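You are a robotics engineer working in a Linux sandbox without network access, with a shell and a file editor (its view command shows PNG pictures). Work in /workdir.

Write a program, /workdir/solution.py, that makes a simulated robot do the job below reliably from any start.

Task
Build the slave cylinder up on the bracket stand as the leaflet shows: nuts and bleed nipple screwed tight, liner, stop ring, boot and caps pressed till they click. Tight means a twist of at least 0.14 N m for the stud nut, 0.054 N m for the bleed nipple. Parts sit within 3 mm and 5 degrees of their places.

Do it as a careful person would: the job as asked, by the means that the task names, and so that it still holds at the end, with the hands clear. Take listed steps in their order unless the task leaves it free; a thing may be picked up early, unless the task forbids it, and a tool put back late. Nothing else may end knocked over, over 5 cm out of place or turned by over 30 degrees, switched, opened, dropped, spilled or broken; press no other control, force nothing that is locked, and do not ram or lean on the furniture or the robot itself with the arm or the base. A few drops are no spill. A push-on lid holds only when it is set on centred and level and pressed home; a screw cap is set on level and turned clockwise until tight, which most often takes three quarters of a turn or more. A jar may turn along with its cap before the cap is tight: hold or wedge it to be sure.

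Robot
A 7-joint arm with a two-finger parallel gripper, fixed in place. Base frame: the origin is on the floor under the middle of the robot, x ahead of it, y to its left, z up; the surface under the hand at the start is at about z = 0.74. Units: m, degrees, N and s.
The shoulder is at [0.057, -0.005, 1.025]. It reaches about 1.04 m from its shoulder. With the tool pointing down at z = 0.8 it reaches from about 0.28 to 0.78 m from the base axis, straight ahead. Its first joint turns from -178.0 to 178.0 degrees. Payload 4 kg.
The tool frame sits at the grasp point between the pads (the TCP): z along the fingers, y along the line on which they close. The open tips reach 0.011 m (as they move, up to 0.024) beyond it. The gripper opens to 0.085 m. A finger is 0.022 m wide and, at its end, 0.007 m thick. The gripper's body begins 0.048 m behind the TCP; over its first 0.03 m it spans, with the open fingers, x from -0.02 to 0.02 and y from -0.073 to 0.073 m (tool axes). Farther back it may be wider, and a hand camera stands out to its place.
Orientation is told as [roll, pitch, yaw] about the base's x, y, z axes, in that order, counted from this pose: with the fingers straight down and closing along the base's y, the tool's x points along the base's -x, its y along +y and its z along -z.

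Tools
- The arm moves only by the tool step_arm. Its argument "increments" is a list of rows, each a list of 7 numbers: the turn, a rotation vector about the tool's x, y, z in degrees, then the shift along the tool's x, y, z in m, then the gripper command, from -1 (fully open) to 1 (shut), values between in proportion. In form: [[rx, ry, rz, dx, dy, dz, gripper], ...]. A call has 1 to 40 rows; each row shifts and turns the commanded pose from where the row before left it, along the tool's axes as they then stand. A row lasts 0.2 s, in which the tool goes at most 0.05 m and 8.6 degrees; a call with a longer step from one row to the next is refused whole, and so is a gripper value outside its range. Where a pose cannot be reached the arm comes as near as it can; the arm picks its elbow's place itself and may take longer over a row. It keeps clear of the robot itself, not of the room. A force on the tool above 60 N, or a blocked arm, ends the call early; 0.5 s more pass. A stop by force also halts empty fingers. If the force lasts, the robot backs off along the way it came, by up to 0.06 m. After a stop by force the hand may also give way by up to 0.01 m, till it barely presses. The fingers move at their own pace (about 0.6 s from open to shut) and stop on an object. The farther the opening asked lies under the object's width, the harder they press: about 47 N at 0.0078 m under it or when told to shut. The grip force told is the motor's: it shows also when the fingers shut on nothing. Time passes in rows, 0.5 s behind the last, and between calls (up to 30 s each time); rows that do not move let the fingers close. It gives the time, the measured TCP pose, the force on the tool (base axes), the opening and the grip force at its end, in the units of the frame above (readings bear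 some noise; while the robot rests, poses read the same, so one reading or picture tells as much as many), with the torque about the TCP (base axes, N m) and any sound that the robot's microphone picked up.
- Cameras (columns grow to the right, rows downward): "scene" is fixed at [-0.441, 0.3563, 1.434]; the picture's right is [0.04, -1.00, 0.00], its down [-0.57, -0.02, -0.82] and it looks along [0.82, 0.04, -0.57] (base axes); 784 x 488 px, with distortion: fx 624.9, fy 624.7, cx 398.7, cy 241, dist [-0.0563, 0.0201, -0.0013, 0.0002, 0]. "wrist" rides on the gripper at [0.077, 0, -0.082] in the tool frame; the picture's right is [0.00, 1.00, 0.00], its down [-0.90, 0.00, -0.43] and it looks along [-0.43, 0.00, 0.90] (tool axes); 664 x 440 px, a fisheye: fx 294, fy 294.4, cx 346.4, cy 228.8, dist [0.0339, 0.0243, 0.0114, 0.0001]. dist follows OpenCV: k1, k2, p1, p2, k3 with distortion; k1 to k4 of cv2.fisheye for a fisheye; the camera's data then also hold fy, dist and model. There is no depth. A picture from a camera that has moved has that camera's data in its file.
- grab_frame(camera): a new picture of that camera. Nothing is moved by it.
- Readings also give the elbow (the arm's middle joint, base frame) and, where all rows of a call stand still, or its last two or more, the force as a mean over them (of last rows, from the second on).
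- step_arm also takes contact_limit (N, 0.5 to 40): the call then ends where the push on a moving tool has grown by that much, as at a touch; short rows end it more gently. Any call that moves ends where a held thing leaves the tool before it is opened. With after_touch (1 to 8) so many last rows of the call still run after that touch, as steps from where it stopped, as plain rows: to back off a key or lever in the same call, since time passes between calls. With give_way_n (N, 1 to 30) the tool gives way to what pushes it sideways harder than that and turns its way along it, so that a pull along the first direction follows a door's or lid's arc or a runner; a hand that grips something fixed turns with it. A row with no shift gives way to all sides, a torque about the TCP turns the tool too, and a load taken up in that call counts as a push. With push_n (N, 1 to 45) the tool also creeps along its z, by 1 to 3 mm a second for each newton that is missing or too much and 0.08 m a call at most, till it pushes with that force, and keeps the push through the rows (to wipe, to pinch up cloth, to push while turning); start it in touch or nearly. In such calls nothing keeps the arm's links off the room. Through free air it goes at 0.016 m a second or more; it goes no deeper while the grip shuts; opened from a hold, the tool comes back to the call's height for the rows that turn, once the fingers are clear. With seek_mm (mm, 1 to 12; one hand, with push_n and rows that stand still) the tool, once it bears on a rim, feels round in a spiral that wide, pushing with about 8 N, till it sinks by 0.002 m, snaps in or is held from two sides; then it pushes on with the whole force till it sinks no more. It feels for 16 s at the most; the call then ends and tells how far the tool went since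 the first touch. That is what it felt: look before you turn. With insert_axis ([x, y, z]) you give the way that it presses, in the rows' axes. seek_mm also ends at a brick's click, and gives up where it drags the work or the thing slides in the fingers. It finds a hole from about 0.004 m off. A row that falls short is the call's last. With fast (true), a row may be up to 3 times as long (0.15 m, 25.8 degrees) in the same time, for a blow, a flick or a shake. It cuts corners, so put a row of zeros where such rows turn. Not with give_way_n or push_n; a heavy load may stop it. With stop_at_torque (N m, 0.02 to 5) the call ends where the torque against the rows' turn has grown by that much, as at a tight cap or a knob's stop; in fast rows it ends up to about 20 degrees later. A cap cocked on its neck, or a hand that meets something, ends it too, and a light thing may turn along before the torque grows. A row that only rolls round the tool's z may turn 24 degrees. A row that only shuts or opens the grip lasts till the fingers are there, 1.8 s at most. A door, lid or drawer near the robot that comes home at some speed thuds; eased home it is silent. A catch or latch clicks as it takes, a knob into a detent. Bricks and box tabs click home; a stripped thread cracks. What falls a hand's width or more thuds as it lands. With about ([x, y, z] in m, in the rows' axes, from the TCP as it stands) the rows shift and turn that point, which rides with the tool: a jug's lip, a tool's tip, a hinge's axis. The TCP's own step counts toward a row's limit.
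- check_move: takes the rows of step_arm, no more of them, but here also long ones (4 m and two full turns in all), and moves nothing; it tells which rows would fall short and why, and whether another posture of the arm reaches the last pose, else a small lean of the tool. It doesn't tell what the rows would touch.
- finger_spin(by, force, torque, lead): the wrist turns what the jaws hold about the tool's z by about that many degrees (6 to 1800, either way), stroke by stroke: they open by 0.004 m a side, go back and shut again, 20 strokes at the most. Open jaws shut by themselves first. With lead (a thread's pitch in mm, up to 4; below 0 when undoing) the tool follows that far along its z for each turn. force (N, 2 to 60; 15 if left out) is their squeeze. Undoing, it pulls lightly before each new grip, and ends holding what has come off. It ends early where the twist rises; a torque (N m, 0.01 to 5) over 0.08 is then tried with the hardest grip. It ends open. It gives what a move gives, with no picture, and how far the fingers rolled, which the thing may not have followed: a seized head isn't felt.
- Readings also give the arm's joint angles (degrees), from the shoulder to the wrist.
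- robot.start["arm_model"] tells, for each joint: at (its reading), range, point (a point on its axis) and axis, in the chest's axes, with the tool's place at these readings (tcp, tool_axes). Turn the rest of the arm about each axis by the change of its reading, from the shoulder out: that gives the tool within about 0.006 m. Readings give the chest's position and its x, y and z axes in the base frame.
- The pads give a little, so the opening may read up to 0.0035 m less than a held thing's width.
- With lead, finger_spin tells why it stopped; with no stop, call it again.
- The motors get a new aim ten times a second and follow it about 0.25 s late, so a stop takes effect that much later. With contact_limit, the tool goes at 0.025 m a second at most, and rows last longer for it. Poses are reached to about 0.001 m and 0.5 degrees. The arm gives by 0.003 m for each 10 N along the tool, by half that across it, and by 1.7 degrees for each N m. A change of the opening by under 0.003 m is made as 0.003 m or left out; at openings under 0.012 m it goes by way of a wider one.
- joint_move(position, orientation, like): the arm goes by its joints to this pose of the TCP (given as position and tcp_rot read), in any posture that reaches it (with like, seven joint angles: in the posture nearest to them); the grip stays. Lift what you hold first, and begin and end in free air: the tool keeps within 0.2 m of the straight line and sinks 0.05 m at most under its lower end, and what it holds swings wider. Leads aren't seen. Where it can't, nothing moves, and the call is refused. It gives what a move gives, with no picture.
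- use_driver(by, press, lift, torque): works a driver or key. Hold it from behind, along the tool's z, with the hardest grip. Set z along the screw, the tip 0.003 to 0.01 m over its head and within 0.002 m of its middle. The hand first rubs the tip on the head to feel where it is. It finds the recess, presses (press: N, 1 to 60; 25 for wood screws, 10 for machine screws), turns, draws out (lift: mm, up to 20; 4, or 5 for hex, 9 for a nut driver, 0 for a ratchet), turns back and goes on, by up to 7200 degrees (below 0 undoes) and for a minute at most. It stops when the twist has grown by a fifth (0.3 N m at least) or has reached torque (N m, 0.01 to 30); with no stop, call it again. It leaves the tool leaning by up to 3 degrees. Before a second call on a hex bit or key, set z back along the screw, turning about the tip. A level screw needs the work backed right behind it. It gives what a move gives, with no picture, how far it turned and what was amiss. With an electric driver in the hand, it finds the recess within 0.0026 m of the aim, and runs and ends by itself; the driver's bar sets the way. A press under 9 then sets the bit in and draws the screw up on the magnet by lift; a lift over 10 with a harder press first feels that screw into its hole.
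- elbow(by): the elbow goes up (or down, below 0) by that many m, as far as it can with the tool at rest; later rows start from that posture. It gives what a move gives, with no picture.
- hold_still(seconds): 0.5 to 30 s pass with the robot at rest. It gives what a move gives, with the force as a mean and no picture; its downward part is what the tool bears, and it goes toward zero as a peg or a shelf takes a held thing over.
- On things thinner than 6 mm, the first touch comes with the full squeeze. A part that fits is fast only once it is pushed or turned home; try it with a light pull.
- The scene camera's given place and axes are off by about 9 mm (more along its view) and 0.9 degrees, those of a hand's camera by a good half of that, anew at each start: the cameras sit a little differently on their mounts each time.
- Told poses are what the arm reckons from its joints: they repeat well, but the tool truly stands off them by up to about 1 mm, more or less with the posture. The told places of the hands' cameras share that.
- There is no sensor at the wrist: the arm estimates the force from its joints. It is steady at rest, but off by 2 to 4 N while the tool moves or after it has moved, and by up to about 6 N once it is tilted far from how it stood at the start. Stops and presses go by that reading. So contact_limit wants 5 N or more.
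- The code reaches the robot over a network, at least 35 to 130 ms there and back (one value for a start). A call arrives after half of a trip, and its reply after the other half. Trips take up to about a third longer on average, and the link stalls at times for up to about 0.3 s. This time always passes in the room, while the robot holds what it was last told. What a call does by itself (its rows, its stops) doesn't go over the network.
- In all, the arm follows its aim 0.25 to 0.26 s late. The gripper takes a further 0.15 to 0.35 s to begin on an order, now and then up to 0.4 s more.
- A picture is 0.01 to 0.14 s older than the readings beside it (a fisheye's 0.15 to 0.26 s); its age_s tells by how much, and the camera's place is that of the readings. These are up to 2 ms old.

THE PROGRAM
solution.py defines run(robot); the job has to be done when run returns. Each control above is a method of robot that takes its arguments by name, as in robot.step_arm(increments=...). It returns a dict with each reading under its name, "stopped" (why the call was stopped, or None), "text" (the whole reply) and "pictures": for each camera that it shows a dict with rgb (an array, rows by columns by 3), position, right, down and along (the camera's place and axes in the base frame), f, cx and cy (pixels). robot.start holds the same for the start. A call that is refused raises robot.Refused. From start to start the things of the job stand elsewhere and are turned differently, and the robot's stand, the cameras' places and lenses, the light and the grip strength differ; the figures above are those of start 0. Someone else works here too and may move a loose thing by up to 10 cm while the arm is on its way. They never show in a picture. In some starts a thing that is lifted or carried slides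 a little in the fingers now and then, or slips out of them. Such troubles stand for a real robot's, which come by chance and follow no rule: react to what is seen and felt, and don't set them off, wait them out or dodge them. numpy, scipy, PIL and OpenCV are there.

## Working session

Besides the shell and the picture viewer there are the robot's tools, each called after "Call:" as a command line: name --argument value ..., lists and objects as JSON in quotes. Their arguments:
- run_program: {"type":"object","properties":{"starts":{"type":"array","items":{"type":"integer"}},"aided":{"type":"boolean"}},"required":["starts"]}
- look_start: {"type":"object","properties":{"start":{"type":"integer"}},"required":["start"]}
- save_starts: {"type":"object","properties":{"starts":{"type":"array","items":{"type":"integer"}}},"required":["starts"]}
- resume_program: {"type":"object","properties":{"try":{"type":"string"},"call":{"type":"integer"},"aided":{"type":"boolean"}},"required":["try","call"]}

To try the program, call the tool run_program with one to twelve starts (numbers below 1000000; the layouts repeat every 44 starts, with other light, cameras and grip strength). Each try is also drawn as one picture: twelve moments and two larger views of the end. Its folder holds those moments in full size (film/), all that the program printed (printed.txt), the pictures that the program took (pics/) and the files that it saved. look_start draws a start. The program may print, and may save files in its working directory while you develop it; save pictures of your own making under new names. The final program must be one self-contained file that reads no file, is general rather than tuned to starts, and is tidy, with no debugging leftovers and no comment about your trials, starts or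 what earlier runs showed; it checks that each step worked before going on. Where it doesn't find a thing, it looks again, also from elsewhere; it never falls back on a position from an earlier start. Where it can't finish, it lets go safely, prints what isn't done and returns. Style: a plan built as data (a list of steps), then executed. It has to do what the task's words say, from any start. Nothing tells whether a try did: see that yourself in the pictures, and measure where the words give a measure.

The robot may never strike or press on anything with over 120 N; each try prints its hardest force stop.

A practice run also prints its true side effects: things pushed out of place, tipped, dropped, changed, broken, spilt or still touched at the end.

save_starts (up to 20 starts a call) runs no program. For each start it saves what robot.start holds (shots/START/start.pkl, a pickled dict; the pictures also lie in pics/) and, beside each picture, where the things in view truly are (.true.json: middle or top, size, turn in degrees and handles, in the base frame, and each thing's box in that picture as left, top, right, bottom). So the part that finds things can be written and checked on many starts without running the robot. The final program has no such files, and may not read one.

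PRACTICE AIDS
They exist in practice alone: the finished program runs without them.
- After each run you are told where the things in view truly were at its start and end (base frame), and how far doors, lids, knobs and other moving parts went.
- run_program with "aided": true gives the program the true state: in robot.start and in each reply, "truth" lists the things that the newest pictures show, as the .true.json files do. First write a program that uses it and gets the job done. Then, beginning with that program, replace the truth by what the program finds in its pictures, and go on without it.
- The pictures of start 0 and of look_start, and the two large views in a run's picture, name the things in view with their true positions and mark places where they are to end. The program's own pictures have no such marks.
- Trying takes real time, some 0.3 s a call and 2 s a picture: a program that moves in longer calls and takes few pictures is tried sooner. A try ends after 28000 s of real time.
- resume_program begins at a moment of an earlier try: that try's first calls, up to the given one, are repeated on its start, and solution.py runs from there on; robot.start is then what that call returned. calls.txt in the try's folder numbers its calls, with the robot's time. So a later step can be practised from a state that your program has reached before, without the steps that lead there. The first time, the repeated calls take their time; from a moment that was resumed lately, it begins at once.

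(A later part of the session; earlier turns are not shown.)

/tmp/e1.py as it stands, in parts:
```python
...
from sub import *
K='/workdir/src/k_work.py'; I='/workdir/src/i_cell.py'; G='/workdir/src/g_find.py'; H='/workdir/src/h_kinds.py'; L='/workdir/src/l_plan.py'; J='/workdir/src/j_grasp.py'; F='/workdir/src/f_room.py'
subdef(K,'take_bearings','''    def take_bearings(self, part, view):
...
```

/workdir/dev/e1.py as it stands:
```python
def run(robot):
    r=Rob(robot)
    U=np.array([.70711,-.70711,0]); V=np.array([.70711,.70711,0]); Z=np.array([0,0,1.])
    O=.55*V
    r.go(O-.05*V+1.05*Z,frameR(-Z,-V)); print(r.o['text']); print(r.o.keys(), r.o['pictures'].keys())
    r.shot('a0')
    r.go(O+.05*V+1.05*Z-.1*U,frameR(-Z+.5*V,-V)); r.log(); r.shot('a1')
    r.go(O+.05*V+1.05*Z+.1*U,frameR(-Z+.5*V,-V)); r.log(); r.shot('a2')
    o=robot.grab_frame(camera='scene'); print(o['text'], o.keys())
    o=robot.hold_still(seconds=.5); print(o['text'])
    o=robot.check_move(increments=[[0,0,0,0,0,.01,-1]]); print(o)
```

```bash
cd /workdir && cat dev/sub.py && sed -i "s#'/workdir/src/#'src/#g" /tmp/e1.py && cat /tmp/e1.py | head -400
```

```text
def sub(path,a,b):
    path='/workdir/'+path; s=open(path).read(); assert s.count(a)==1,(path,a,s.count(a)); open(path,'w').write(s.replace(a,b))
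def subdef(path,name,new):
    """replace the def/class block called name"""
    import re
    path='/workdir/'+path; L=open(path).read().split('\n'); idx=[i for i,l in enumerate(L) if re.match(r'\s*(def|class) '+name+r'\b',l)]; assert len(idx)==1,(name,idx)
    i=idx[0]; ind=len(L[i])-len(L[i].lstrip()); j=i+1
    while j<len(L) and (not L[j].strip() or len(L[j])-len(L[j].lstrip())>ind): j+=1
    while not L[j-1].strip(): j-=1
    L[i:j]=new.strip('\n').split('\n') if new.strip() else []; open(path,'w').write('\n'.join(L))
import sys; sys.path.insert(0,'/workdir/dev')
from sub import *
K='src/k_work.py'; I='src/i_cell.py'; G='src/g_find.py'; H='src/h_kinds.py'; L='src/l_plan.py'; J='src/j_grasp.py'; F='src/f_room.py'
subdef(K,'take_bearings','''    def take_bearings(self, part, view):
        """Refits the stand and the part's guide to a view, which counts for less where the hand lies low and hides them.
        False if the stand had to be looked for anew."""
        stand = fit_pose([view], self.mounted_edges, self.stand, moves(0, 1, 5), (6, 3, 2, 2))
        shift, low = norm(stand(SMALL_BORE) - self.stand(SMALL_BORE)), tilt(view.tool) > 35
        if match([view], self.mounted_edges, stand) < .3 or low and shift > 4.5:
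            self.find_stand()
            return False
        guide, trust = self.fitted(part.step.guide), .15 if low else .5 if shift < 2.5 else 1
        if guide:
            pose, back = stand * self.stand.inverse() * guide.seen.pose, self.stand * stand.inverse()
            pose = back * fit_pose([view], guide.kind.shape.outline, pose, moves(0, 1), (3, 2, 2))
            guide.seen.pose = between(guide.seen.pose, pose, trust / 2 if guide.kind is BARREL else 1)
        self.move_stand(between(self.stand, stand, trust))
        return True
''')
subdef(I,'gauge','')
sub(K,'''        frame = Pose(guide.seen.pose.t, self.fitted(BARREL).seen.pose.R) * guide.step.seat.inverse() if guide else self.stand
''','''        frame = Pose(guide.seen.pose.t, self.stand.R) * guide.step.seat.inverse() if guide else self.stand
''')
subdef(K,'work_in','''    def work_in(self, goal, slack, tries=3):
        """Lowers the held part; where it bears on a rim, feels round for the opening."""
        arm = self.arm
        self.lower(goal)
        for _ in range(tries):
            if arm.pose.t[2] - goal.t[2] > slack and not arm.clicked:
                arm.aim = arm.pose
                arm.move(still=5, push_n=5, seek_mm=3, insert_axis=(-Z @ arm.aim.R).tolist())
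                arm.aim = arm.pose
''')
subdef(K,'set_in','''    def set_in(self, part, release):
        """Carries the held part over its seat, lowers it till it is guided, and lets go."""
        arm, step, release = self.arm, part.step, self.seat(part).inverse() * release
        for _ in range(3):
            rise = self.hover(self.seat(part) * release)
            view = self.look()
            self.check_hold(view)
            if self.take_bearings(part, view):
                break
        else:
            raise Trouble('the stand is not to be made out')
        tool, slack = self.seat(part) * release * self.hold, step.drop[1] + 1.2 - release.t[2]
        self.go(tool + Z * (rise - 8), still=3)
        if step.thrust:
            self.work_in(tool, slack + 1, 1)
            self.bear_down(Pose((*arm.pose.t[:2], tool.t[2] - 25), tool.R), step.thrust)
        else:
            self.work_in(tool, slack)
        short = arm.pose.t[2] - tool.t[2]
        if step.thrust:
            self.go(tool + Z * max(0, short))
        if (short > slack and not arm.clicked) or not self.holding():
            raise Trouble(f'the {part.kind.name} does not go in')
        self.let_go()
''')
subdef(K,'follow_roll','''    def check_hold(self, view):
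        """Makes sure by eye that the part is where it should be between the pads, and the right way up.
        Follows a hexagon that has rolled from its corners onto its flats."""
        kind, pose = self.held.kind, view.tool * self.hold.inverse()
        if kind is NIPPLE and self.arm.gap < kind.grip.width:
            shifts = np.arange(-4.5, 4.6, .3)[:, None] * unit(np.cross(Z, view.tool.y))
            pose += shifts[self.shows_in_hand(view, shifts).argmax()]
            self.hold = pose.inverse() * view.tool
        slides = np.arange(-12, 12.1, .4)
        quality = self.shows_in_hand(view, slides[:, None] * unit(np.cross(pose.t - view.pose.t, view.tool.y)))
        if quality.max() > max(.1, quality[abs(slides) < 1.7].max() + .2):
            raise Trouble(f'the {kind.name} has slid in the fingers')
        if right_way_round(kind, [view], pose) < -6:
            self.hold = Pose(R=turn(X * 180)) * self.hold
            raise Trouble(f'the {kind.name} is upside down')
''')
subdef(K,'has_slid','')
subdef(K,'screw','''    def screw(self, part, stroke, tips, travel, pitch, torque):
        """Runs a part down its thread in strokes about its axis, pressing it lightly, then tightens it."""
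        arm, grip = self.arm, part.kind.grip
        shut, wide = grip.width - 4, grip.width + 6
        foot = self.seat(part).t - Z * part.kind.shape.height / 2
        first = bearing(part.step.seat.t - SMALL_BORE) + stroke / 2
        start = self.upright(foot + Z * tips, [grip.width], (first, first + 180), part)
        pressed, turned = start + -Z * .9, start * spun(stroke)
        self.travel(start + Z * (travel + 14), wide)
        if self.lower(start) > 2:
            raise Trouble(f'something is in the way of the {part.kind.name}')
        strokes = math.ceil(travel / pitch * 6)
        for done in range(5, strokes + 25, 5):
            self.go(*(wide, start, shut, turned + (pressed.t - start.t)) * 5)
            arm.aim += Z * (arm.pose.t[2] - arm.aim.t[2] - .5)
            if arm.gap < grip.width - 2.5:
                raise Trouble(f'the {part.kind.name} is not on its thread')
            if done > strokes - 6:
                self.go(wide, start * spun(stroke / 2 - 15))
                arm.read(arm.robot.finger_spin(by=30, lead=pitch, torque=torque))
                arm.aim, arm.opening = arm.pose, arm.gap
                if 'torque' in arm.stopped:
                    return self.go(wide, arm.aim + Z * 25)
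        raise Trouble(f'the {part.kind.name} does not get tight')
''')
sub(K,'''        pressed, turned = start + -Z * .9, start * spun(stroke)
''','')
sub(K,"turned + (pressed.t - start.t)","start * spun(stroke) + -Z * .95")
sub(K,'''        self.travel(pose * grasp.hold + rise, grasp.opening)
        view = self.look()
''','''        part.barred += [(pose * grasp.hold).z] * 2
        self.travel(pose * grasp.hold + rise, grasp.opening)
        del part.barred[-2:]
        view = self.look()
''')
sub(K,"part.seen, part.laid, part.barred, self.origin, self.arm.clicked = None, None, [], pose, False",
      "part.sure, part.seen, part.laid, part.barred = part.seen.lead > 10, None, None, []\n        self.origin, self.arm.clicked = pose, False")
sub(K,"part.seen.attitude, part.laid = 'standing' if abs(pose.z[2]) > .9 else 'lying', pose","part.seen.attitude, part.laid = 'standing' if abs(pose.z[2]) > .9 else 'lying', pose if part.sure else None")
sub(I,'''    the directions in which the hand met something on its way to it, and the pose in which the hand laid it down."""''',
'''    the directions in which the hand did not get to it, whether it was plain how it lay when it was taken,
    and then the pose in which the hand laid it down."""''')
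sub(I,"    laid: Pose = None\n","    sure: bool = False\n    laid: Pose = None\n")
subdef(I,'go','''    def go(self, *goals, **options):
        """Moves through the goals, and goes on where the robot takes a thing for lost that is not."""
        arm = self.arm
        for rest in (goals, *[goals[-1:]] * 3):
            if arm.move(*rest, **options):
                return
            if 'left the tool' not in arm.stopped or self.held and not self.holding():
                break
        raise Trouble(f'a move was stopped: {arm.stopped}')
''')
sub(G,'''def refine(shape, views, attitude, pose):
    """Fits a pose to the views; several views may also correct its height a little."""
    pose = fit_pose(views, shape.outline, pose, FREEDOM[attitude], (3, 2, 2))
''','''def right_way_round(kind, views, pose):
    """The evidence of the views that the part's hollow end is where this pose has it: that end shows darker than its rim."""
    score = 0
    for view, end in itertools.product(views, (-1, 1) if kind.mouth else ()):
        radius, hollow_end = kind.mouth
        rings = [circle(Z * end * kind.shape.height / 2, radius * share, 16)[0] for share in (.25, .5, .7, 1.25)]
        if end * unit(view.pose.t - pose.t) @ pose.z > .3 and view.sees(pose(vec(*rings))).mean() > .95:
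            light = np.log(view.sample(view.project(pose(vec(*rings)))).clip(0).sum(2) + 20)
            score += 20 * end * hollow_end * np.clip(np.median(light[3]) - np.percentile(light[:3], 20) - .3, -.1, .5)
    return score


def refine(shape, views, attitude, pose):
    """Fits a pose to the views; with several views the fit allows for a little error in their height."""
    pose, rise = fit_pose(views, shape.outline, pose, FREEDOM[attitude], (3, 2, 2)), 0
''')
sub(G,'''        rise = fit_pose(views, shape.outline, pose, moves(0, 1, 2), (3, 2)).t[2] - pose.t[2]
        pose = fit_pose(views, shape.outline, pose + Z * np.clip(rise, -1, 1), FREEDOM[attitude], (2, 2))
    score, count = rate(shape, views, pose)
    return Sighting(pose, attitude,''','''        rise = np.clip(fit_pose(views, shape.outline, pose, moves(0, 1, 2), (3, 2)).t[2] - pose.t[2], -1, 1)
        pose = fit_pose(views, shape.outline, pose + Z * rise, FREEDOM[attitude], (2, 2))
    score, count = rate(shape, views, pose)
    return Sighting(pose + -Z * max(0, rise - .3), attitude,''')
sub(G,'''        fit.score += 10 * bool(expected and alike(fit.pose, expected)) - (3 + .08 * abs(fit.score)) * (fit.attitude == 'leaning')
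''','''        fit.score -= (3 + .08 * abs(fit.score)) * (fit.attitude == 'leaning')
        fit.score += right_way_round(kind, views, fit.pose) + 10 * bool(expected and alike(fit.pose, expected))
''')
sub(H,"    ends: its two ends differ. rolls:","    ends: its two ends differ. mouth: the radius of a deep hollow in one end, and which end (1 top, -1 foot).\n    rolls:")
sub(H,"    ends: bool = False\n","    ends: bool = False\n    mouth: tuple = ()\n")
sub(H,"(0, 7, 8), ends=True, rolls","(0, 7, 8), ends=True, mouth=(4.1, -1), rolls")
sub(H,"(0, 8, 10), ends=True, rolls","(0, 8, 10), ends=True, mouth=(4.1, -1), rolls")
sub(H,"(0, 12, 22), ends=True, rolls","(0, 12, 22), ends=True, mouth=(6.9, 1), rolls")
sub(H,"    play: how far the pads' middle may be beside the part's.\n","    play: how far the pads' middle may be beside the part's. bite: the least share of the zone that the pads must cover.\n")
sub(H,"    play: float = 8.\n","    play: float = 8.\n    bite: float = .24\n")
sub(H,"Grip((10, 18.5), 13, FIRM, range(0, 360, 30))","Grip((10, 18.5), 13, FIRM, range(0, 360, 30), bite=.5)")
sub(J,"if share > .24 and","if share > grip.bite and")
sub(L,"[clicked(0), SEEN], NIPPLE)","[clicked(0), SEEN], BARREL)")
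sub(L,"[clicked(0), SEEN], ROD, thrust","[clicked(0), SEEN], BARREL, thrust")
sub(L,"tips=1.6","tips=2.4"); sub(L,"tips=11.5","tips=12")
sub(F,"prism(board, 355, 45, 15, 11)","prism(board, 355, 45, 16, 12.5)")
```

```bash
cd /workdir && python /tmp/e1.py && cat dev/hook.py && grep -n "gauge\|has_slid\|follow_roll" src/*.py dev/hook.py
```

```text
# ---- dev hook: records pictures and a log
import pickle as _pk, time as _tm, traceback as _tb, copy as _cp
np.set_printoptions(suppress=True,linewidth=200,precision=1)
_TAG=['']; _C=[None]; _N=[0]; _PIC=[0]
_TRUE={'gasket':'flange gasket','liner':'steel liner','barrel':'cylinder barrel','washer':'thick washer','nut':'stud nut','spring':'return spring','cup seal':'cup seal','piston':'cylinder piston','stop ring':'brass stop ring','bleed nipple':'bleed nipple','red cap':'red dust cap','rod':'clutch rod','boot':'rubber boot','blue tip':'blue rod tip'}
def _log(*a):
    with open('log.txt','a') as f: print('%4d %6.0f'%(_N[0],_C[0].arm.reply['t'] if _C[0] else 0),*a,file=f)
def _tip(c):
    a=c.arm; return 'tip %s tilt %.0f gap %.1f sq %.0f F %s %s %s'%(c.stand.local(a.pose((0,0,tip_reach(a.gap)))) if c.stand else '',tilt(a.pose),a.gap,a.squeeze,a.force,(a.stopped or '')[12:40],'')
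def _truth(c,kind):
    return ['%s %s %s'%(c.stand.local(vec(*t['centre'])*1000),t['tilt'],t['yaw']) for t in (getattr(c,'truth',None) or []) if t['name']==_TRUE[kind.name]]
_init=Cell.__init__
def _init2(self,robot,plan):
    class P:
        Refused=robot.Refused; start=robot.start
        def __getattr__(s,n):
            f=getattr(robot,n)
            def g(**k):
                _N[0]+=1
                try: r=f(**k)
                except robot.Refused as e: _log('   ! refused',n,e); _N[0]-=1; raise
                if n!='grab_frame' and (r.get('heard') or (r.get('stopped') and 'changed by as much' not in r['stopped'])): _log('   !',n,r.get('stopped'),r.get('heard'))
                return r
            return g
    _init(self,P(),plan); _C[0]=self
Cell.__init__=_init2
_look=Cell.look
def _look2(self):
    r=self.arm.robot.grab_frame(camera='wrist'); p=dict(r['pictures']['wrist'])
    self.arm.picture=lambda: r['pictures']['wrist']
    v=_look(self); p['rgb']=cv2.imencode('.png',p['rgb'])[1]
    st=dict(mount=(self.mount.t,self.mount.R),wood=self.wood,board=self.board and (self.board.t,self.board.R),stand=self.stand and (self.stand.t,self.stand.R),parts=[(q.kind.name,q.seen and (q.seen.pose.t,q.seen.pose.R,q.seen.attitude),q.fitted) for q in self.parts],hold=self.held and (self.held.kind.name,self.hold.t,self.hold.R))
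    with open('data.pkl','ab') as f: _pk.dump(dict(name=_TAG[0],pic=p,t=self.arm.pose.t,R=self.arm.pose.R,gap=self.arm.gap,truth=r.get('truth'),q=self.arm.joints,time=self.arm.reply['t'],state=st,call=_N[0]),f)
    self.truth=r.get('truth'); _PIC[0]+=1
    return v
Cell.look=_look2
def _save(c):
    pp=lambda p:p and (p.t,p.R)
    _pk.dump(dict(mount=pp(c.mount),board=pp(c.board),stand=pp(c.stand),leaflet=c.leaflet,wood=c.wood,aim=pp(c.arm.aim),opening=c.arm.opening,parts=[(q.seen and (pp(q.seen.pose),q.seen.attitude),q.fitted) for q in c.parts]),open('state%04d.pkl'%_N[0],'wb'))
def _restore(robot,path):
    d=_pk.load(open(path,'rb')); P=lambda p:p and Pose(*p); c=Fitter(robot,PLAN); _N[0]=int(path[-8:-4])
    c.mount,c.board,c.stand,c.leaflet,c.wood,c.arm.aim,c.arm.opening=P(d['mount']),P(d['board']),P(d['stand']),d['leaflet'],d['wood'],P(d['aim']),d['opening']
    for q,(s,seat) in zip(c.parts,d['parts']): q.seen,q.fitted=s and Sighting(P(s[0]),s[1]),seat
    return c
def _wrap(name,info=None):
    f=getattr(Fitter,name)
    def g(self,*a,**k):
        part=a[0] if a and hasattr(a[0],'kind') else None; old=_TAG[0]
        if part: _TAG[0]=f'{name} {part.kind.name}'
        t0=_tm.process_time()
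        try: r=f(self,*a,**k)
        except Trouble as e:
            if not getattr(e,'told',0): _log('TROUBLE',_TAG[0],e,'|',_tip(self),'pic',_PIC[0]-1,_truth(self,part.kind) if part and self.stand else ''); e.told=1
            raise
        finally: _TAG[0]=old
        if name not in('locate','bring','check') and (name!='has_slid' or r): _log(name,part.kind.name if part else '',info(self,r,*a) if info else _tip(self),'cpu %.0f'%(_tm.process_time()-t0),'pic',_PIC[0]-1)
        if name in('fit','survey'): _save(self)
        return r
    g.__name__=name; setattr(Fitter,name,g)
def _near(c,part,p):
    T=[t for t in (getattr(c,'truth',None) or []) if t['name']==_TRUE[part.kind.name]]
    if not T: return None,''
    t=min(T,key=lambda t:norm(vec(*t['centre'])*1000-p)); return vec(*t['centre'])*1000-p,t['tilt']
def _seen(c,r,part,*a):
    s=part.seen
    return '%s %s %s tilt %.0f q %.2f lead %.0f err %s %s'%(r,s.attitude,c.stand.local(s.pose.t),angle(s.pose.z,Z),s.quality,s.lead,*_near(c,part,s.pose.t)) if s else 'none'
def _inhand(c):
    if not c.held: return ''
    exp=c.arm.pose*c.hold.inverse(); d,t=_near(c,c.held,exp.t)
    if d is None: return 'INHAND ?'
    d=d-exp.R@{'gasket':vec(0,0,0),'barrel':vec(2,3,0)}.get(c.held.kind.name,Z*0)
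    return 'INHAND %s tilt %s/%.0f%s'%(d@c.arm.pose.R,t,angle(exp.z,Z),' SLID' if norm(d)>2.8 or abs(t-angle(exp.z,Z))>4 else '')
def _gr(c,g,part,grip,goal):
    return 'skew%d '%grip.skew+'cost %.1f tilt %.0f->%.0f open %.0f drop %.1f'%(g.cost,tilt(part.seen.pose*g.hold),tilt(g.release*g.hold),g.opening,g.release.t[2]-goal.poses[0].t[2]) if g else None
for _n,_i in dict(survey=lambda *a:'',find=_seen,inspect=_seen,grasp_for=_gr,take=None,set_in=None,set_down=None,press=None,screw=None,sink=None,check=lambda *a:'',fit=lambda *a:'',free_hand=None,find_stand=lambda c,*a:c.board.local(c.stand.t),lay_anew=lambda *a:'',locate=lambda *a:'',bring=lambda *a:'',
    straighten=lambda c,r,p:r,level=None,nudge=None,follow_roll=lambda c,*a:_inhand(c),has_slid=lambda c,r,v:'%s %s'%(r,_inhand(c)),bear_down=None,height_over_seat=lambda c,r,p,s:'dz %d q %.2f true %s %s'%(*r,*_near(c,p,c.seat(p).t)),push=lambda c,r,*a:'%s short %.1f F %s'%(c.arm.clicked,r,c.arm.force),
    work_in=lambda c,r,*a:'short %.1f '%r+_tip(c),lower=lambda c,r,*a:'short %.1f '%r+_tip(c),take_bearings=lambda c,r,p,v:'%s stand %s match %.2f seat %s %s'%(r,c.board.local(c.stand.t),match([v],c.mounted_edges,c.stand),c.stand.local(c.seat(p).t)-p.step.seat.t,_inhand(c))).items():
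    if hasattr(Fitter,_n): _wrap(_n,_i)
SEEN,SUNK=Fitter.check,Fitter.sink
for _s in PLAN: _s.finish=[functools.partial(getattr(Fitter,x.func.__name__),**x.keywords) if hasattr(x,'func') else getattr(Fitter,x.__name__) for x in _s.finish]
def _part(f,kind): return [p for p in f.parts if p.kind is kind][0]
dev/hook.py:57:        if name not in('locate','bring','check') and (name!='has_slid' or r): _log(name,part.kind.name if part else '',info(self,r,*a) if info else _tip(self),'cpu %.0f'%(_tm.process_time()-t0),'pic',_PIC[0]-1)
dev/hook.py:77:    straighten=lambda c,r,p:r,level=None,nudge=None,follow_roll=lambda c,*a:_inhand(c),has_slid=lambda c,r,v:'%s %s'%(r,_inhand(c)),bear_down=None,height_over_seat=lambda c,r,p,s:'dz %d q %.2f true %s %s'%(*r,*_near(c,p,c.seat(p).t)),push=lambda c,r,*a:'%s short %.1f F %s'%(c.arm.clicked,r,c.arm.force),
```

```bash
cd /workdir && cat src/a_geom.py src/b_arm.py src/c_view.py
```

```text
"""Builds the slave cylinder up on its bracket stand, in the order of the leaflet.

Lengths are in mm, angles in degrees, places in the robot's base frame unless said otherwise.
The job board's frame has x along the board to the right, y away from the robot and z up.
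"""
import contextlib
import functools
import itertools
import math
from dataclasses import dataclass, field, replace

import cv2
import numpy as np
from scipy.spatial.distance import cdist
from scipy.spatial.transform import Rotation

X, Y, Z = np.eye(3)


class Trouble(Exception):
    """A step did not go as it should."""


# ---------------------------------------------------------------- geometry

def vec(*values):
    return np.array(values, float)


def norm(v):
    return np.linalg.norm(v, axis=-1)


def unit(v):
    return v / (norm(v)[..., None] + 1e-12)


def angle(a, b):
    return math.degrees(math.acos(np.clip(unit(a) @ unit(b), -1, 1)))


def wrap(degrees, period=360):
    return (degrees + period / 2) % period - period / 2


def turn(rotvec):
    """The rotation matrix of a rotation vector in degrees."""
    return cv2.Rodrigues(np.radians(np.asarray(rotvec, float)))[0]


def heading(degrees):
    return vec(math.cos(math.radians(degrees)), math.sin(math.radians(degrees)), 0)


def bearing(v):
    return math.degrees(math.atan2(v[1], v[0]))


def roll_pitch_yaw(R):
    yaw = bearing(R[:, 0])
    rest = turn(-Z * yaw) @ R
    return [bearing((rest[1, 1], -rest[1, 2])), bearing((rest[0, 0], -rest[2, 0])), yaw]


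def axes(z, x):
    """The rotation with this z axis whose x axis is nearest to x."""
    z = unit(z)
    x = unit(x - z * (x @ z))
    return np.column_stack([x, np.cross(z, x), z])


class Pose:
    """A place t and a rotation R; called on points, it takes them out of its own frame."""

    def __init__(self, t=(0, 0, 0), R=np.eye(3)):
        self.t, self.R = np.array(t, float), R
        self.x, self.y, self.z = R.T

    def __call__(self, points):
        return np.asarray(points, float) @ self.R.T + self.t

    def __mul__(self, other):
        return Pose(self(other.t), self.R @ other.R)

    def __add__(self, shift):
        return Pose(self.t + shift, self.R)

    def local(self, points):
        return (points - self.t) @ self.R

    def inverse(self):
        return Pose(-self.t @ self.R, self.R.T)

    def nudged(self, step):
        """Shifted by step[:3] and turned about its own origin by step[3:], both in outer axes."""
        return Pose(self.t + step[:3], turn(step[3:]) @ self.R)

    def turned(self, rotvec, about):
        R = turn(rotvec)
        return Pose(about + R @ (self.t - about), R @ self.R)


# ---------------------------------------------------------------- arm and hand

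SHOULDER = vec(60, 0, 1024.8)
UPPER_ARM, FOREARM, WRIST_TO_TCP = 420.8, 314.3, 309.5
JOINT_LIMITS = vec(172, 122, 172, 141, 172, 114, 172)
FINGERS_DOWN = np.diag([-1., 1, -1])
WIDE = 85.


def tip_reach(gap):
    """How far the finger tips stand beyond the TCP at this opening."""
    return 57.15 * math.sqrt(1 - (gap / 114.3 - .1028) ** 2) - 33.2


def joint_angles(pose, swivel=0.):
    """The joint angles for a tool pose, the elbow that far from its top place; None out of reach."""
    wrist = pose.t - WRIST_TO_TCP * pose.z - SHOULDER
    span = norm(wrist)
    bend = (span ** 2 - UPPER_ARM ** 2 - FOREARM ** 2) / (2 * UPPER_ARM * FOREARM)
    if not -1 < bend < .95:
        return None
    along = wrist / span
    up = turn(along * swivel) @ unit(Z - along * along[2])
    lift = math.acos((UPPER_ARM ** 2 + span ** 2 - FOREARM ** 2) / (2 * UPPER_ARM * span))
    upper = along * math.cos(lift) + up * math.sin(lift)
    side = 1 if upper[:2] @ along[:2] > 0 else -1
    q = [bearing(side * upper), side * angle(upper, Z)]
    R = turn(Z * q[0]) @ turn(Y * q[1])
    for link in (wrist - UPPER_ARM * upper, pose.z):
        q += [-bearing(link @ R), angle(link @ R, Z)]
        R = R @ turn(-Z * q[-2]) @ turn(Y * q[-1])
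    q = vec(*q, -bearing(-pose.x @ R))
    return q if (abs(q) < JOINT_LIMITS).all() else None


def posture(pose):
    """The joint angles for a pose with the elbow as high as the joints allow, or None."""
    for swivel in (0, 15, -15, 30, -30):
        q = joint_angles(pose, swivel)
        if q is not None:
            return q
    return None


def tool_pose(q):
    """The tool pose at these joint angles."""
    R, t = np.eye(3), SHOULDER
    for roll, bend, length in zip(q[0:6:2] * (1, -1, -1), q[1:6:2], (UPPER_ARM, FOREARM, WRIST_TO_TCP)):
        R = R @ turn(Z * roll) @ turn(Y * bend)
        t = t + length * R[:, 2]
    return Pose(t, R @ turn(Z * (180 - q[6])))


def hand_blocks(gap):
    """The hand at this opening, as convex blocks of 8 corners each, in the tool frame."""
    tip, inner = tip_reach(gap), gap / 2

    def block(front, back):
        return vec(*[(x, y, z) for z, x0, x1, y0, y1 in (front, back) for x in (x0, x1) for y in (y0, y1)])

    finger = [block((tip, -11, 11, inner, inner + 7), (tip - 38, -11, 11, inner, inner + 7)),
              block((tip - 12, -8, 8, inner + 7, inner + 10), (tip - 38, -8, 8, inner + 7, inner + 14)),
              block((tip - 37, -18, 18, inner + 1, inner + 15), (tip - 52, -19, 19, inner - 4, inner + 32)),
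              block((tip - 50, -19, 19, inner - 4, inner + 32), (-72, -20, 20, 8, 66 + inner / 6))]
    return finger + [b * (1, -1, 1) for b in finger] + [
        block((-48, -20, 20, -20, 20), (-78, -20, 20, -40, 40)),
        block((-78, -38, 38, -68, 68), (-140, -42, 42, -45, 45)),
        block((-70, 58, 100, -24, 24), (-125, 30, 115, -24, 24)),
        block((-140, -75, 75, -50, 50), (-360, -55, 55, -55, 55))]


def grip_order(gap):
    return float(np.clip(1 - 2 * gap / WIDE, -1, 1))


class Arm:
    """Moves the robot and keeps its last readings, the pose it was sent to and the opening asked."""

    def __init__(self, robot):
        self.robot, self.clicked = robot, False
        self.read(robot.start)
        self.aim, self.opening = self.pose, self.gap

    def read(self, reply):
        self.reply = reply
        R = Rotation.from_euler('xyz', reply['tcp_rot'], degrees=True).as_matrix() @ FINGERS_DOWN
        self.pose = Pose(vec(*reply['position']) * 1000, R)
        self.joints = vec(*reply['joint angles'])
        self.force = vec(*reply['ft_force'])
        self.gap, self.squeeze = reply['finger_gap'] * 1000, reply['grasp_force']
        self.stopped = reply['stopped'] or ''
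        self.clicked |= any(sound in (reply.get('heard') or '') for sound in ('snap', 'click'))

    def rows(self, start, goal, opening, step=48., degrees=8.4):
        """The rows of a straight move."""
        spin = Rotation.from_matrix(start.R.T @ goal.R).as_rotvec(degrees=True)
        if norm(spin[:2]) < 1e-3 and norm(goal.t - start.t) < 1:
            degrees = 23.9
        count = max(1, math.ceil(max(norm(goal.t - start.t) / step, norm(spin) / degrees)))
        shift = (goal.t - start.t) / count / 1000
        return [[*(spin / count).tolist(), *(shift @ start.R @ turn(spin * k / count)).tolist(), grip_order(opening)]
                for k in range(count)]

    def move(self, *goals, step=48., still=0, **options):
        """Goes through the goals in turn: a pose is a straight move, a number an opening of the jaws."""
        rows, at = [], self.aim
        for goal in goals:
            if isinstance(goal, Pose):
                rows += self.rows(at, goal, self.opening, step)
                at = goal
            else:
                self.opening = goal
                rows += self.rows(at, at, goal)
        rows += self.rows(at, at, self.opening) * still
        for first in range(0, len(rows), 40):
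            self.read(self.robot.step_arm(increments=rows[first:first + 40], **options))
            if self.stopped:
                at = self.pose
                break
        self.aim = at
        return not self.stopped

    def swing(self, goal, joints=None, halvings=2):
        """Goes to a pose by the joints, which also puts the elbow back on top; in halves where the way is refused.
        False if no way is found."""
        joints = posture(goal) if joints is None else joints
        if joints is None or halvings < 0:
            return False
        rpy = roll_pitch_yaw(goal.R @ FINGERS_DOWN)
        try:
            self.read(self.robot.joint_move(position=(goal.t / 1000).tolist(), orientation=rpy, like=joints.tolist()))
        except self.robot.Refused:
            half = (self.joints + joints) / 2
            return self.swing(tool_pose(half), half, halvings - 1) and self.swing(goal, joints, halvings - 1)
        self.aim = self.pose if self.stopped else goal
        if self.stopped:
            raise Trouble(f'a move was stopped: {self.stopped}')
        return True

    def picture(self):
        return self.robot.grab_frame(camera='wrist')['pictures']['wrist']


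# ---------------------------------------------------------------- pictures

class View:
    """A picture of the hand's fisheye camera; mount corrects the camera's told place."""

    def __init__(self, picture, tool, gap, mount):
        self.rgb = np.asarray(picture['rgb'], np.float32)
        self.focal, self.centre = vec(picture['f'], picture['fy']), vec(picture['cx'], picture['cy']) - .5
        self.bend = np.r_[picture['dist'][::-1], 1]
        u, _, vt = np.linalg.svd(vec(picture['right'], picture['down'], picture['along']).T)
        self.told = Pose(vec(*picture['position']) * 1000, u @ vt)
        self.tool, self.gap = tool, gap
        self.board, self.wood = None, 0
        self.remount(mount)

    def remount(self, mount):
        self.pose = self.told * mount
        hand = np.zeros(self.rgb.shape[:2], np.uint8)
        for block in hand_blocks(self.gap)[:-2]:
            cv2.fillConvexPoly(hand, cv2.convexHull(self.project(self.tool(block)).round().astype(np.int32)), 1)
        rows, columns = np.indices(hand.shape)
        hand[np.hypot(columns - self.centre[0], rows - self.centre[1]) > 1.15 * self.focal[0]] = 1
        hand[[0, -1]] = hand[:, [0, -1]] = 1
        self.free = cv2.dilate(hand, np.ones((5, 5))) == 0

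    def project(self, points, pose=None):
        seen = (pose or self.pose).local(points)
        radius = np.hypot(seen[..., 0], seen[..., 1]) + 1e-9
        off_axis = np.minimum(np.arctan2(radius, seen[..., 2]), 1.7)
        scale = off_axis * np.polyval(self.bend, off_axis ** 2) / radius
        return seen[..., :2] * scale[..., None] * self.focal + self.centre

    def ray(self, pixels):
        flat = (pixels - self.centre) / self.focal
        radius = off_axis = norm(flat)
        for _ in range(10):
            off_axis = radius / np.polyval(self.bend, off_axis ** 2)
        seen = np.concatenate([unit(flat) * np.sin(off_axis)[..., None], np.cos(off_axis)[..., None]], -1)
        return seen @ self.pose.R.T

    def on_level(self, pixels, height):
        ray = self.ray(pixels)
        return self.pose.t + ray * ((height - self.pose.t[2]) / np.minimum(ray[..., 2], -.05))[..., None]

    def shows(self, pixels):
        index = np.clip(pixels.round(), 0, vec(*self.free.shape[::-1]) - 1).astype(int)
        return self.free[index[..., 1], index[..., 0]]

    def sees(self, points):
        """Which of these places are in the picture and hidden neither by the hand nor by the board."""
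        seen = self.shows(self.project(points))
        if self.board:
            local, eye = self.board.local(points), self.board.local(self.pose.t)
            x, y, _ = np.moveaxis(local + (eye - local) * (local[..., 2:] / (local[..., 2:] - eye[2])), -1, 0)
            seen &= (local[..., 2] > -1) | (x < BOARD[0]) | (x > BOARD[1]) | (y < BOARD[2]) | (y > BOARD[3])
        return seen

    @property
    def tones(self):
        """Redness, blueness and brightness as logarithms, counted from the colour of the board."""
        red, green, blue = np.log(cv2.GaussianBlur(self.rgb, (0, 0), .8) + 3).transpose(2, 0, 1)
        return np.dstack([red - green, blue - green, green]) - np.float32(self.wood)

    def evidence(self):
        """For eight directions, how strongly each pixel speaks for or against an edge there, in hundredths."""
        smooth = cv2.GaussianBlur(np.sqrt(self.rgb + 12), (0, 0), .7)
        gx, gy = cv2.Sobel(smooth, -1, 1, 0), cv2.Sobel(smooth, -1, 0, 1)
        xx, yy, xy = (cv2.GaussianBlur((a * b).sum(2), (0, 0), .6) for a, b in ((gx, gx), (gy, gy), (gx, gy)))
        across, strength = np.arctan2(2 * xy, xx - yy) / 2, np.sqrt(np.hypot(xx - yy, 2 * xy))
        pixels, step = np.dstack(np.indices(xx.shape)[::-1]), np.dstack([np.cos(across), np.sin(across)])
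        crest = strength >= np.maximum(self.sample(pixels + step, strength), self.sample(pixels - step, strength))
        value = crest * np.clip(np.log(strength / np.median(strength[self.free]) / 1.4 + 1e-6), 0, 1.7)
        maps = (value * (abs(wrap(np.degrees(across) - 22.5 * k, 180)) < 22) for k in range(8))
        cross = cv2.getStructuringElement(cv2.MORPH_CROSS, (3, 3))
        return np.array([np.maximum(100 * m, 85 * cv2.dilate(m, cross)) - 50 for m in maps], np.int8)

    def support(self, points, tangents, shifts=np.zeros((1, 3))):
        """The summed evidence for these edges after each of the shifts, and the number of edge points in sight.

        Points that crowd in the picture share one vote.
        """
        seen = self.sees(points)
        if not seen.any():
            return np.zeros(len(shifts)), 0
        points, tangents = points[seen], tangents[seen]
        pixels, middle = self.project(points), points.mean(0)
        along = self.project(points + .1 * tangents) - pixels
        direction = np.round(np.arctan2(along[:, 0], -along[:, 1]) * 8 / np.pi).astype(int) % 8
        moved = (pixels + (self.project(middle + shifts) - self.project(middle))[:, None]).round().astype(int)
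        _, height, width = self.evidence.shape
        values = self.evidence.take((direction * height + moved[..., 1]) * width + moved[..., 0], mode='clip')
        spacing = max(1.5, 1.8 * self.focal[0] / norm(middle - self.pose.t))
        votes = 1 / np.maximum(0, 1 - cdist(pixels, pixels) / spacing).sum(1)
        return values @ votes / 100, votes.sum()

    def sample(self, pixels, image=None):
        """The picture's values at a two-dimensional array of pixel places."""
        image = self.rgb if image is None else image
        return cv2.remap(image, pixels.astype(np.float32), None, cv2.INTER_CUBIC, borderMode=cv2.BORDER_REPLICATE)

    def across(self, points, tangents, reach):
        """Colour profiles across model edges, in half pixels out to reach on both sides."""
        pixels = self.project(points)
        along = unit(self.project(points + .1 * tangents) - pixels)
        normals = along[:, ::-1] * (1, -1)
        line = pixels[:, None] + normals[:, None] * np.arange(-reach, reach + .1, .5)[:, None]
        return pixels, normals, sum(self.sample(line + k * along[:, None]) for k in (-1, 0, 1)) / 3

    def edges(self, points, tangents, reach):
        """Finds the picture's edges near model edge points: which were found, where, and their normals."""
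        pixels, normals, profiles = self.across(points, tangents, reach + 1)
        slope = norm(profiles[:, 2:] - profiles[:, :-2])
        offsets = np.arange(-reach - .5, reach + .6, .5)
        best = (slope * np.exp(-.5 * (offsets / reach) ** 2))[:, 1:-1].argmax(1) + 1
        before, peak, after = (slope[np.arange(len(best)), best + k] for k in (-1, 0, 1))
        offset = offsets[best] + .25 * (before - after) / np.minimum(before - 2 * peak + after, -1e-6)
        found = (peak >= before) & (peak >= after) & (peak > 4) & self.sees(points)
        return found, (pixels + normals * offset[:, None])[found], normals[found]


def circle(centre, radius, count=40):
    """Points and tangents of a level circle."""
    a = np.arange(count) * 2 * np.pi / count
    return centre + radius * np.c_[np.cos(a), np.sin(a), 0 * a], np.c_[-np.sin(a), np.cos(a), 0 * a]


def line(start, end, count):
    share = (np.arange(count)[:, None] + .5) / count
    return start + share * (end - start), np.tile(unit(end - start), (count, 1))


def joined(edges):
    return tuple(np.vstack(column) for column in zip(*edges))


def slab_edges(x0, x1, y0, y1, top, foot, eye, count):
    """The outline of a flat box: the foot of the sides that face the eye, the top of the others."""
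    corners = vec((x0, y0, 0), (x1, y0, 0), (x1, y1, 0), (x0, y1, 0))
    facing = (eye[1] < y0, eye[0] > x1, eye[1] > y1, eye[0] < x0)
    return [line(corners[k] + Z * level, corners[(k + 1) % 4] + Z * level, count // (1 + k % 2))
            for k, level in enumerate(np.where(facing, foot, top))]


def solve(residuals, size, scale, spread):
    """One robust Gauss-Newton step; spread is how far each unknown may be expected to move."""
    base = residuals(np.zeros(size))
    slopes = np.array([(residuals(.01 * e) - base) / .01 for e in np.eye(size)]).T
    step = np.zeros(size)
    for _ in range(10):
        weights = 1 / (1 + ((base + slopes @ step) / scale) ** 2)
        step = -np.linalg.solve(slopes.T @ (slopes * weights[:, None]) + np.diag(1 / spread ** 2),
                                slopes.T @ (weights * base))
    return step


def fit_pose(views, outline, pose, freedom, reaches=(4, 2, 2)):
    """Moves a pose along the rows of freedom(pose) till outline(eye), in its frame, lies on the pictures' edges."""
    for reach in reaches:
        ways, matches = freedom(pose), []
        for view in views:
            points, tangents = outline(pose.local(view.pose.t))
            found, pixels, normals = view.edges(pose(points), tangents @ pose.R.T, reach)
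            matches.append((view, points[found], pixels, normals))

        def residuals(step):
            moved = pose.nudged(step @ ways)
            return np.concatenate([((v.project(moved(p)) - px) * n).sum(1) for v, p, px, n in matches])

        pose = pose.nudged(solve(residuals, len(ways), reach / 5, np.full(len(ways), 3.)) @ ways)
    return pose


def match(views, outline, pose):
    """The share of the outline in view that has an edge of the pictures within a pixel."""
    hits = total = 0
    for view in views:
        points, tangents = outline(pose.local(view.pose.t))
        pixels = view.project(pose(points))
        found, edge, _ = view.edges(pose(points), tangents @ pose.R.T, 3)
        hits += (norm(edge - pixels[found]) < .9).sum()
        total += view.shows(pixels).sum()
    return hits / max(total, 15)


def moves(*which):
    """A freedom of so many of: shifts along x, y, z (0, 1, 2) and turns about them (3, 4, 5)."""
    return lambda pose: np.eye(6)[list(which)]
```

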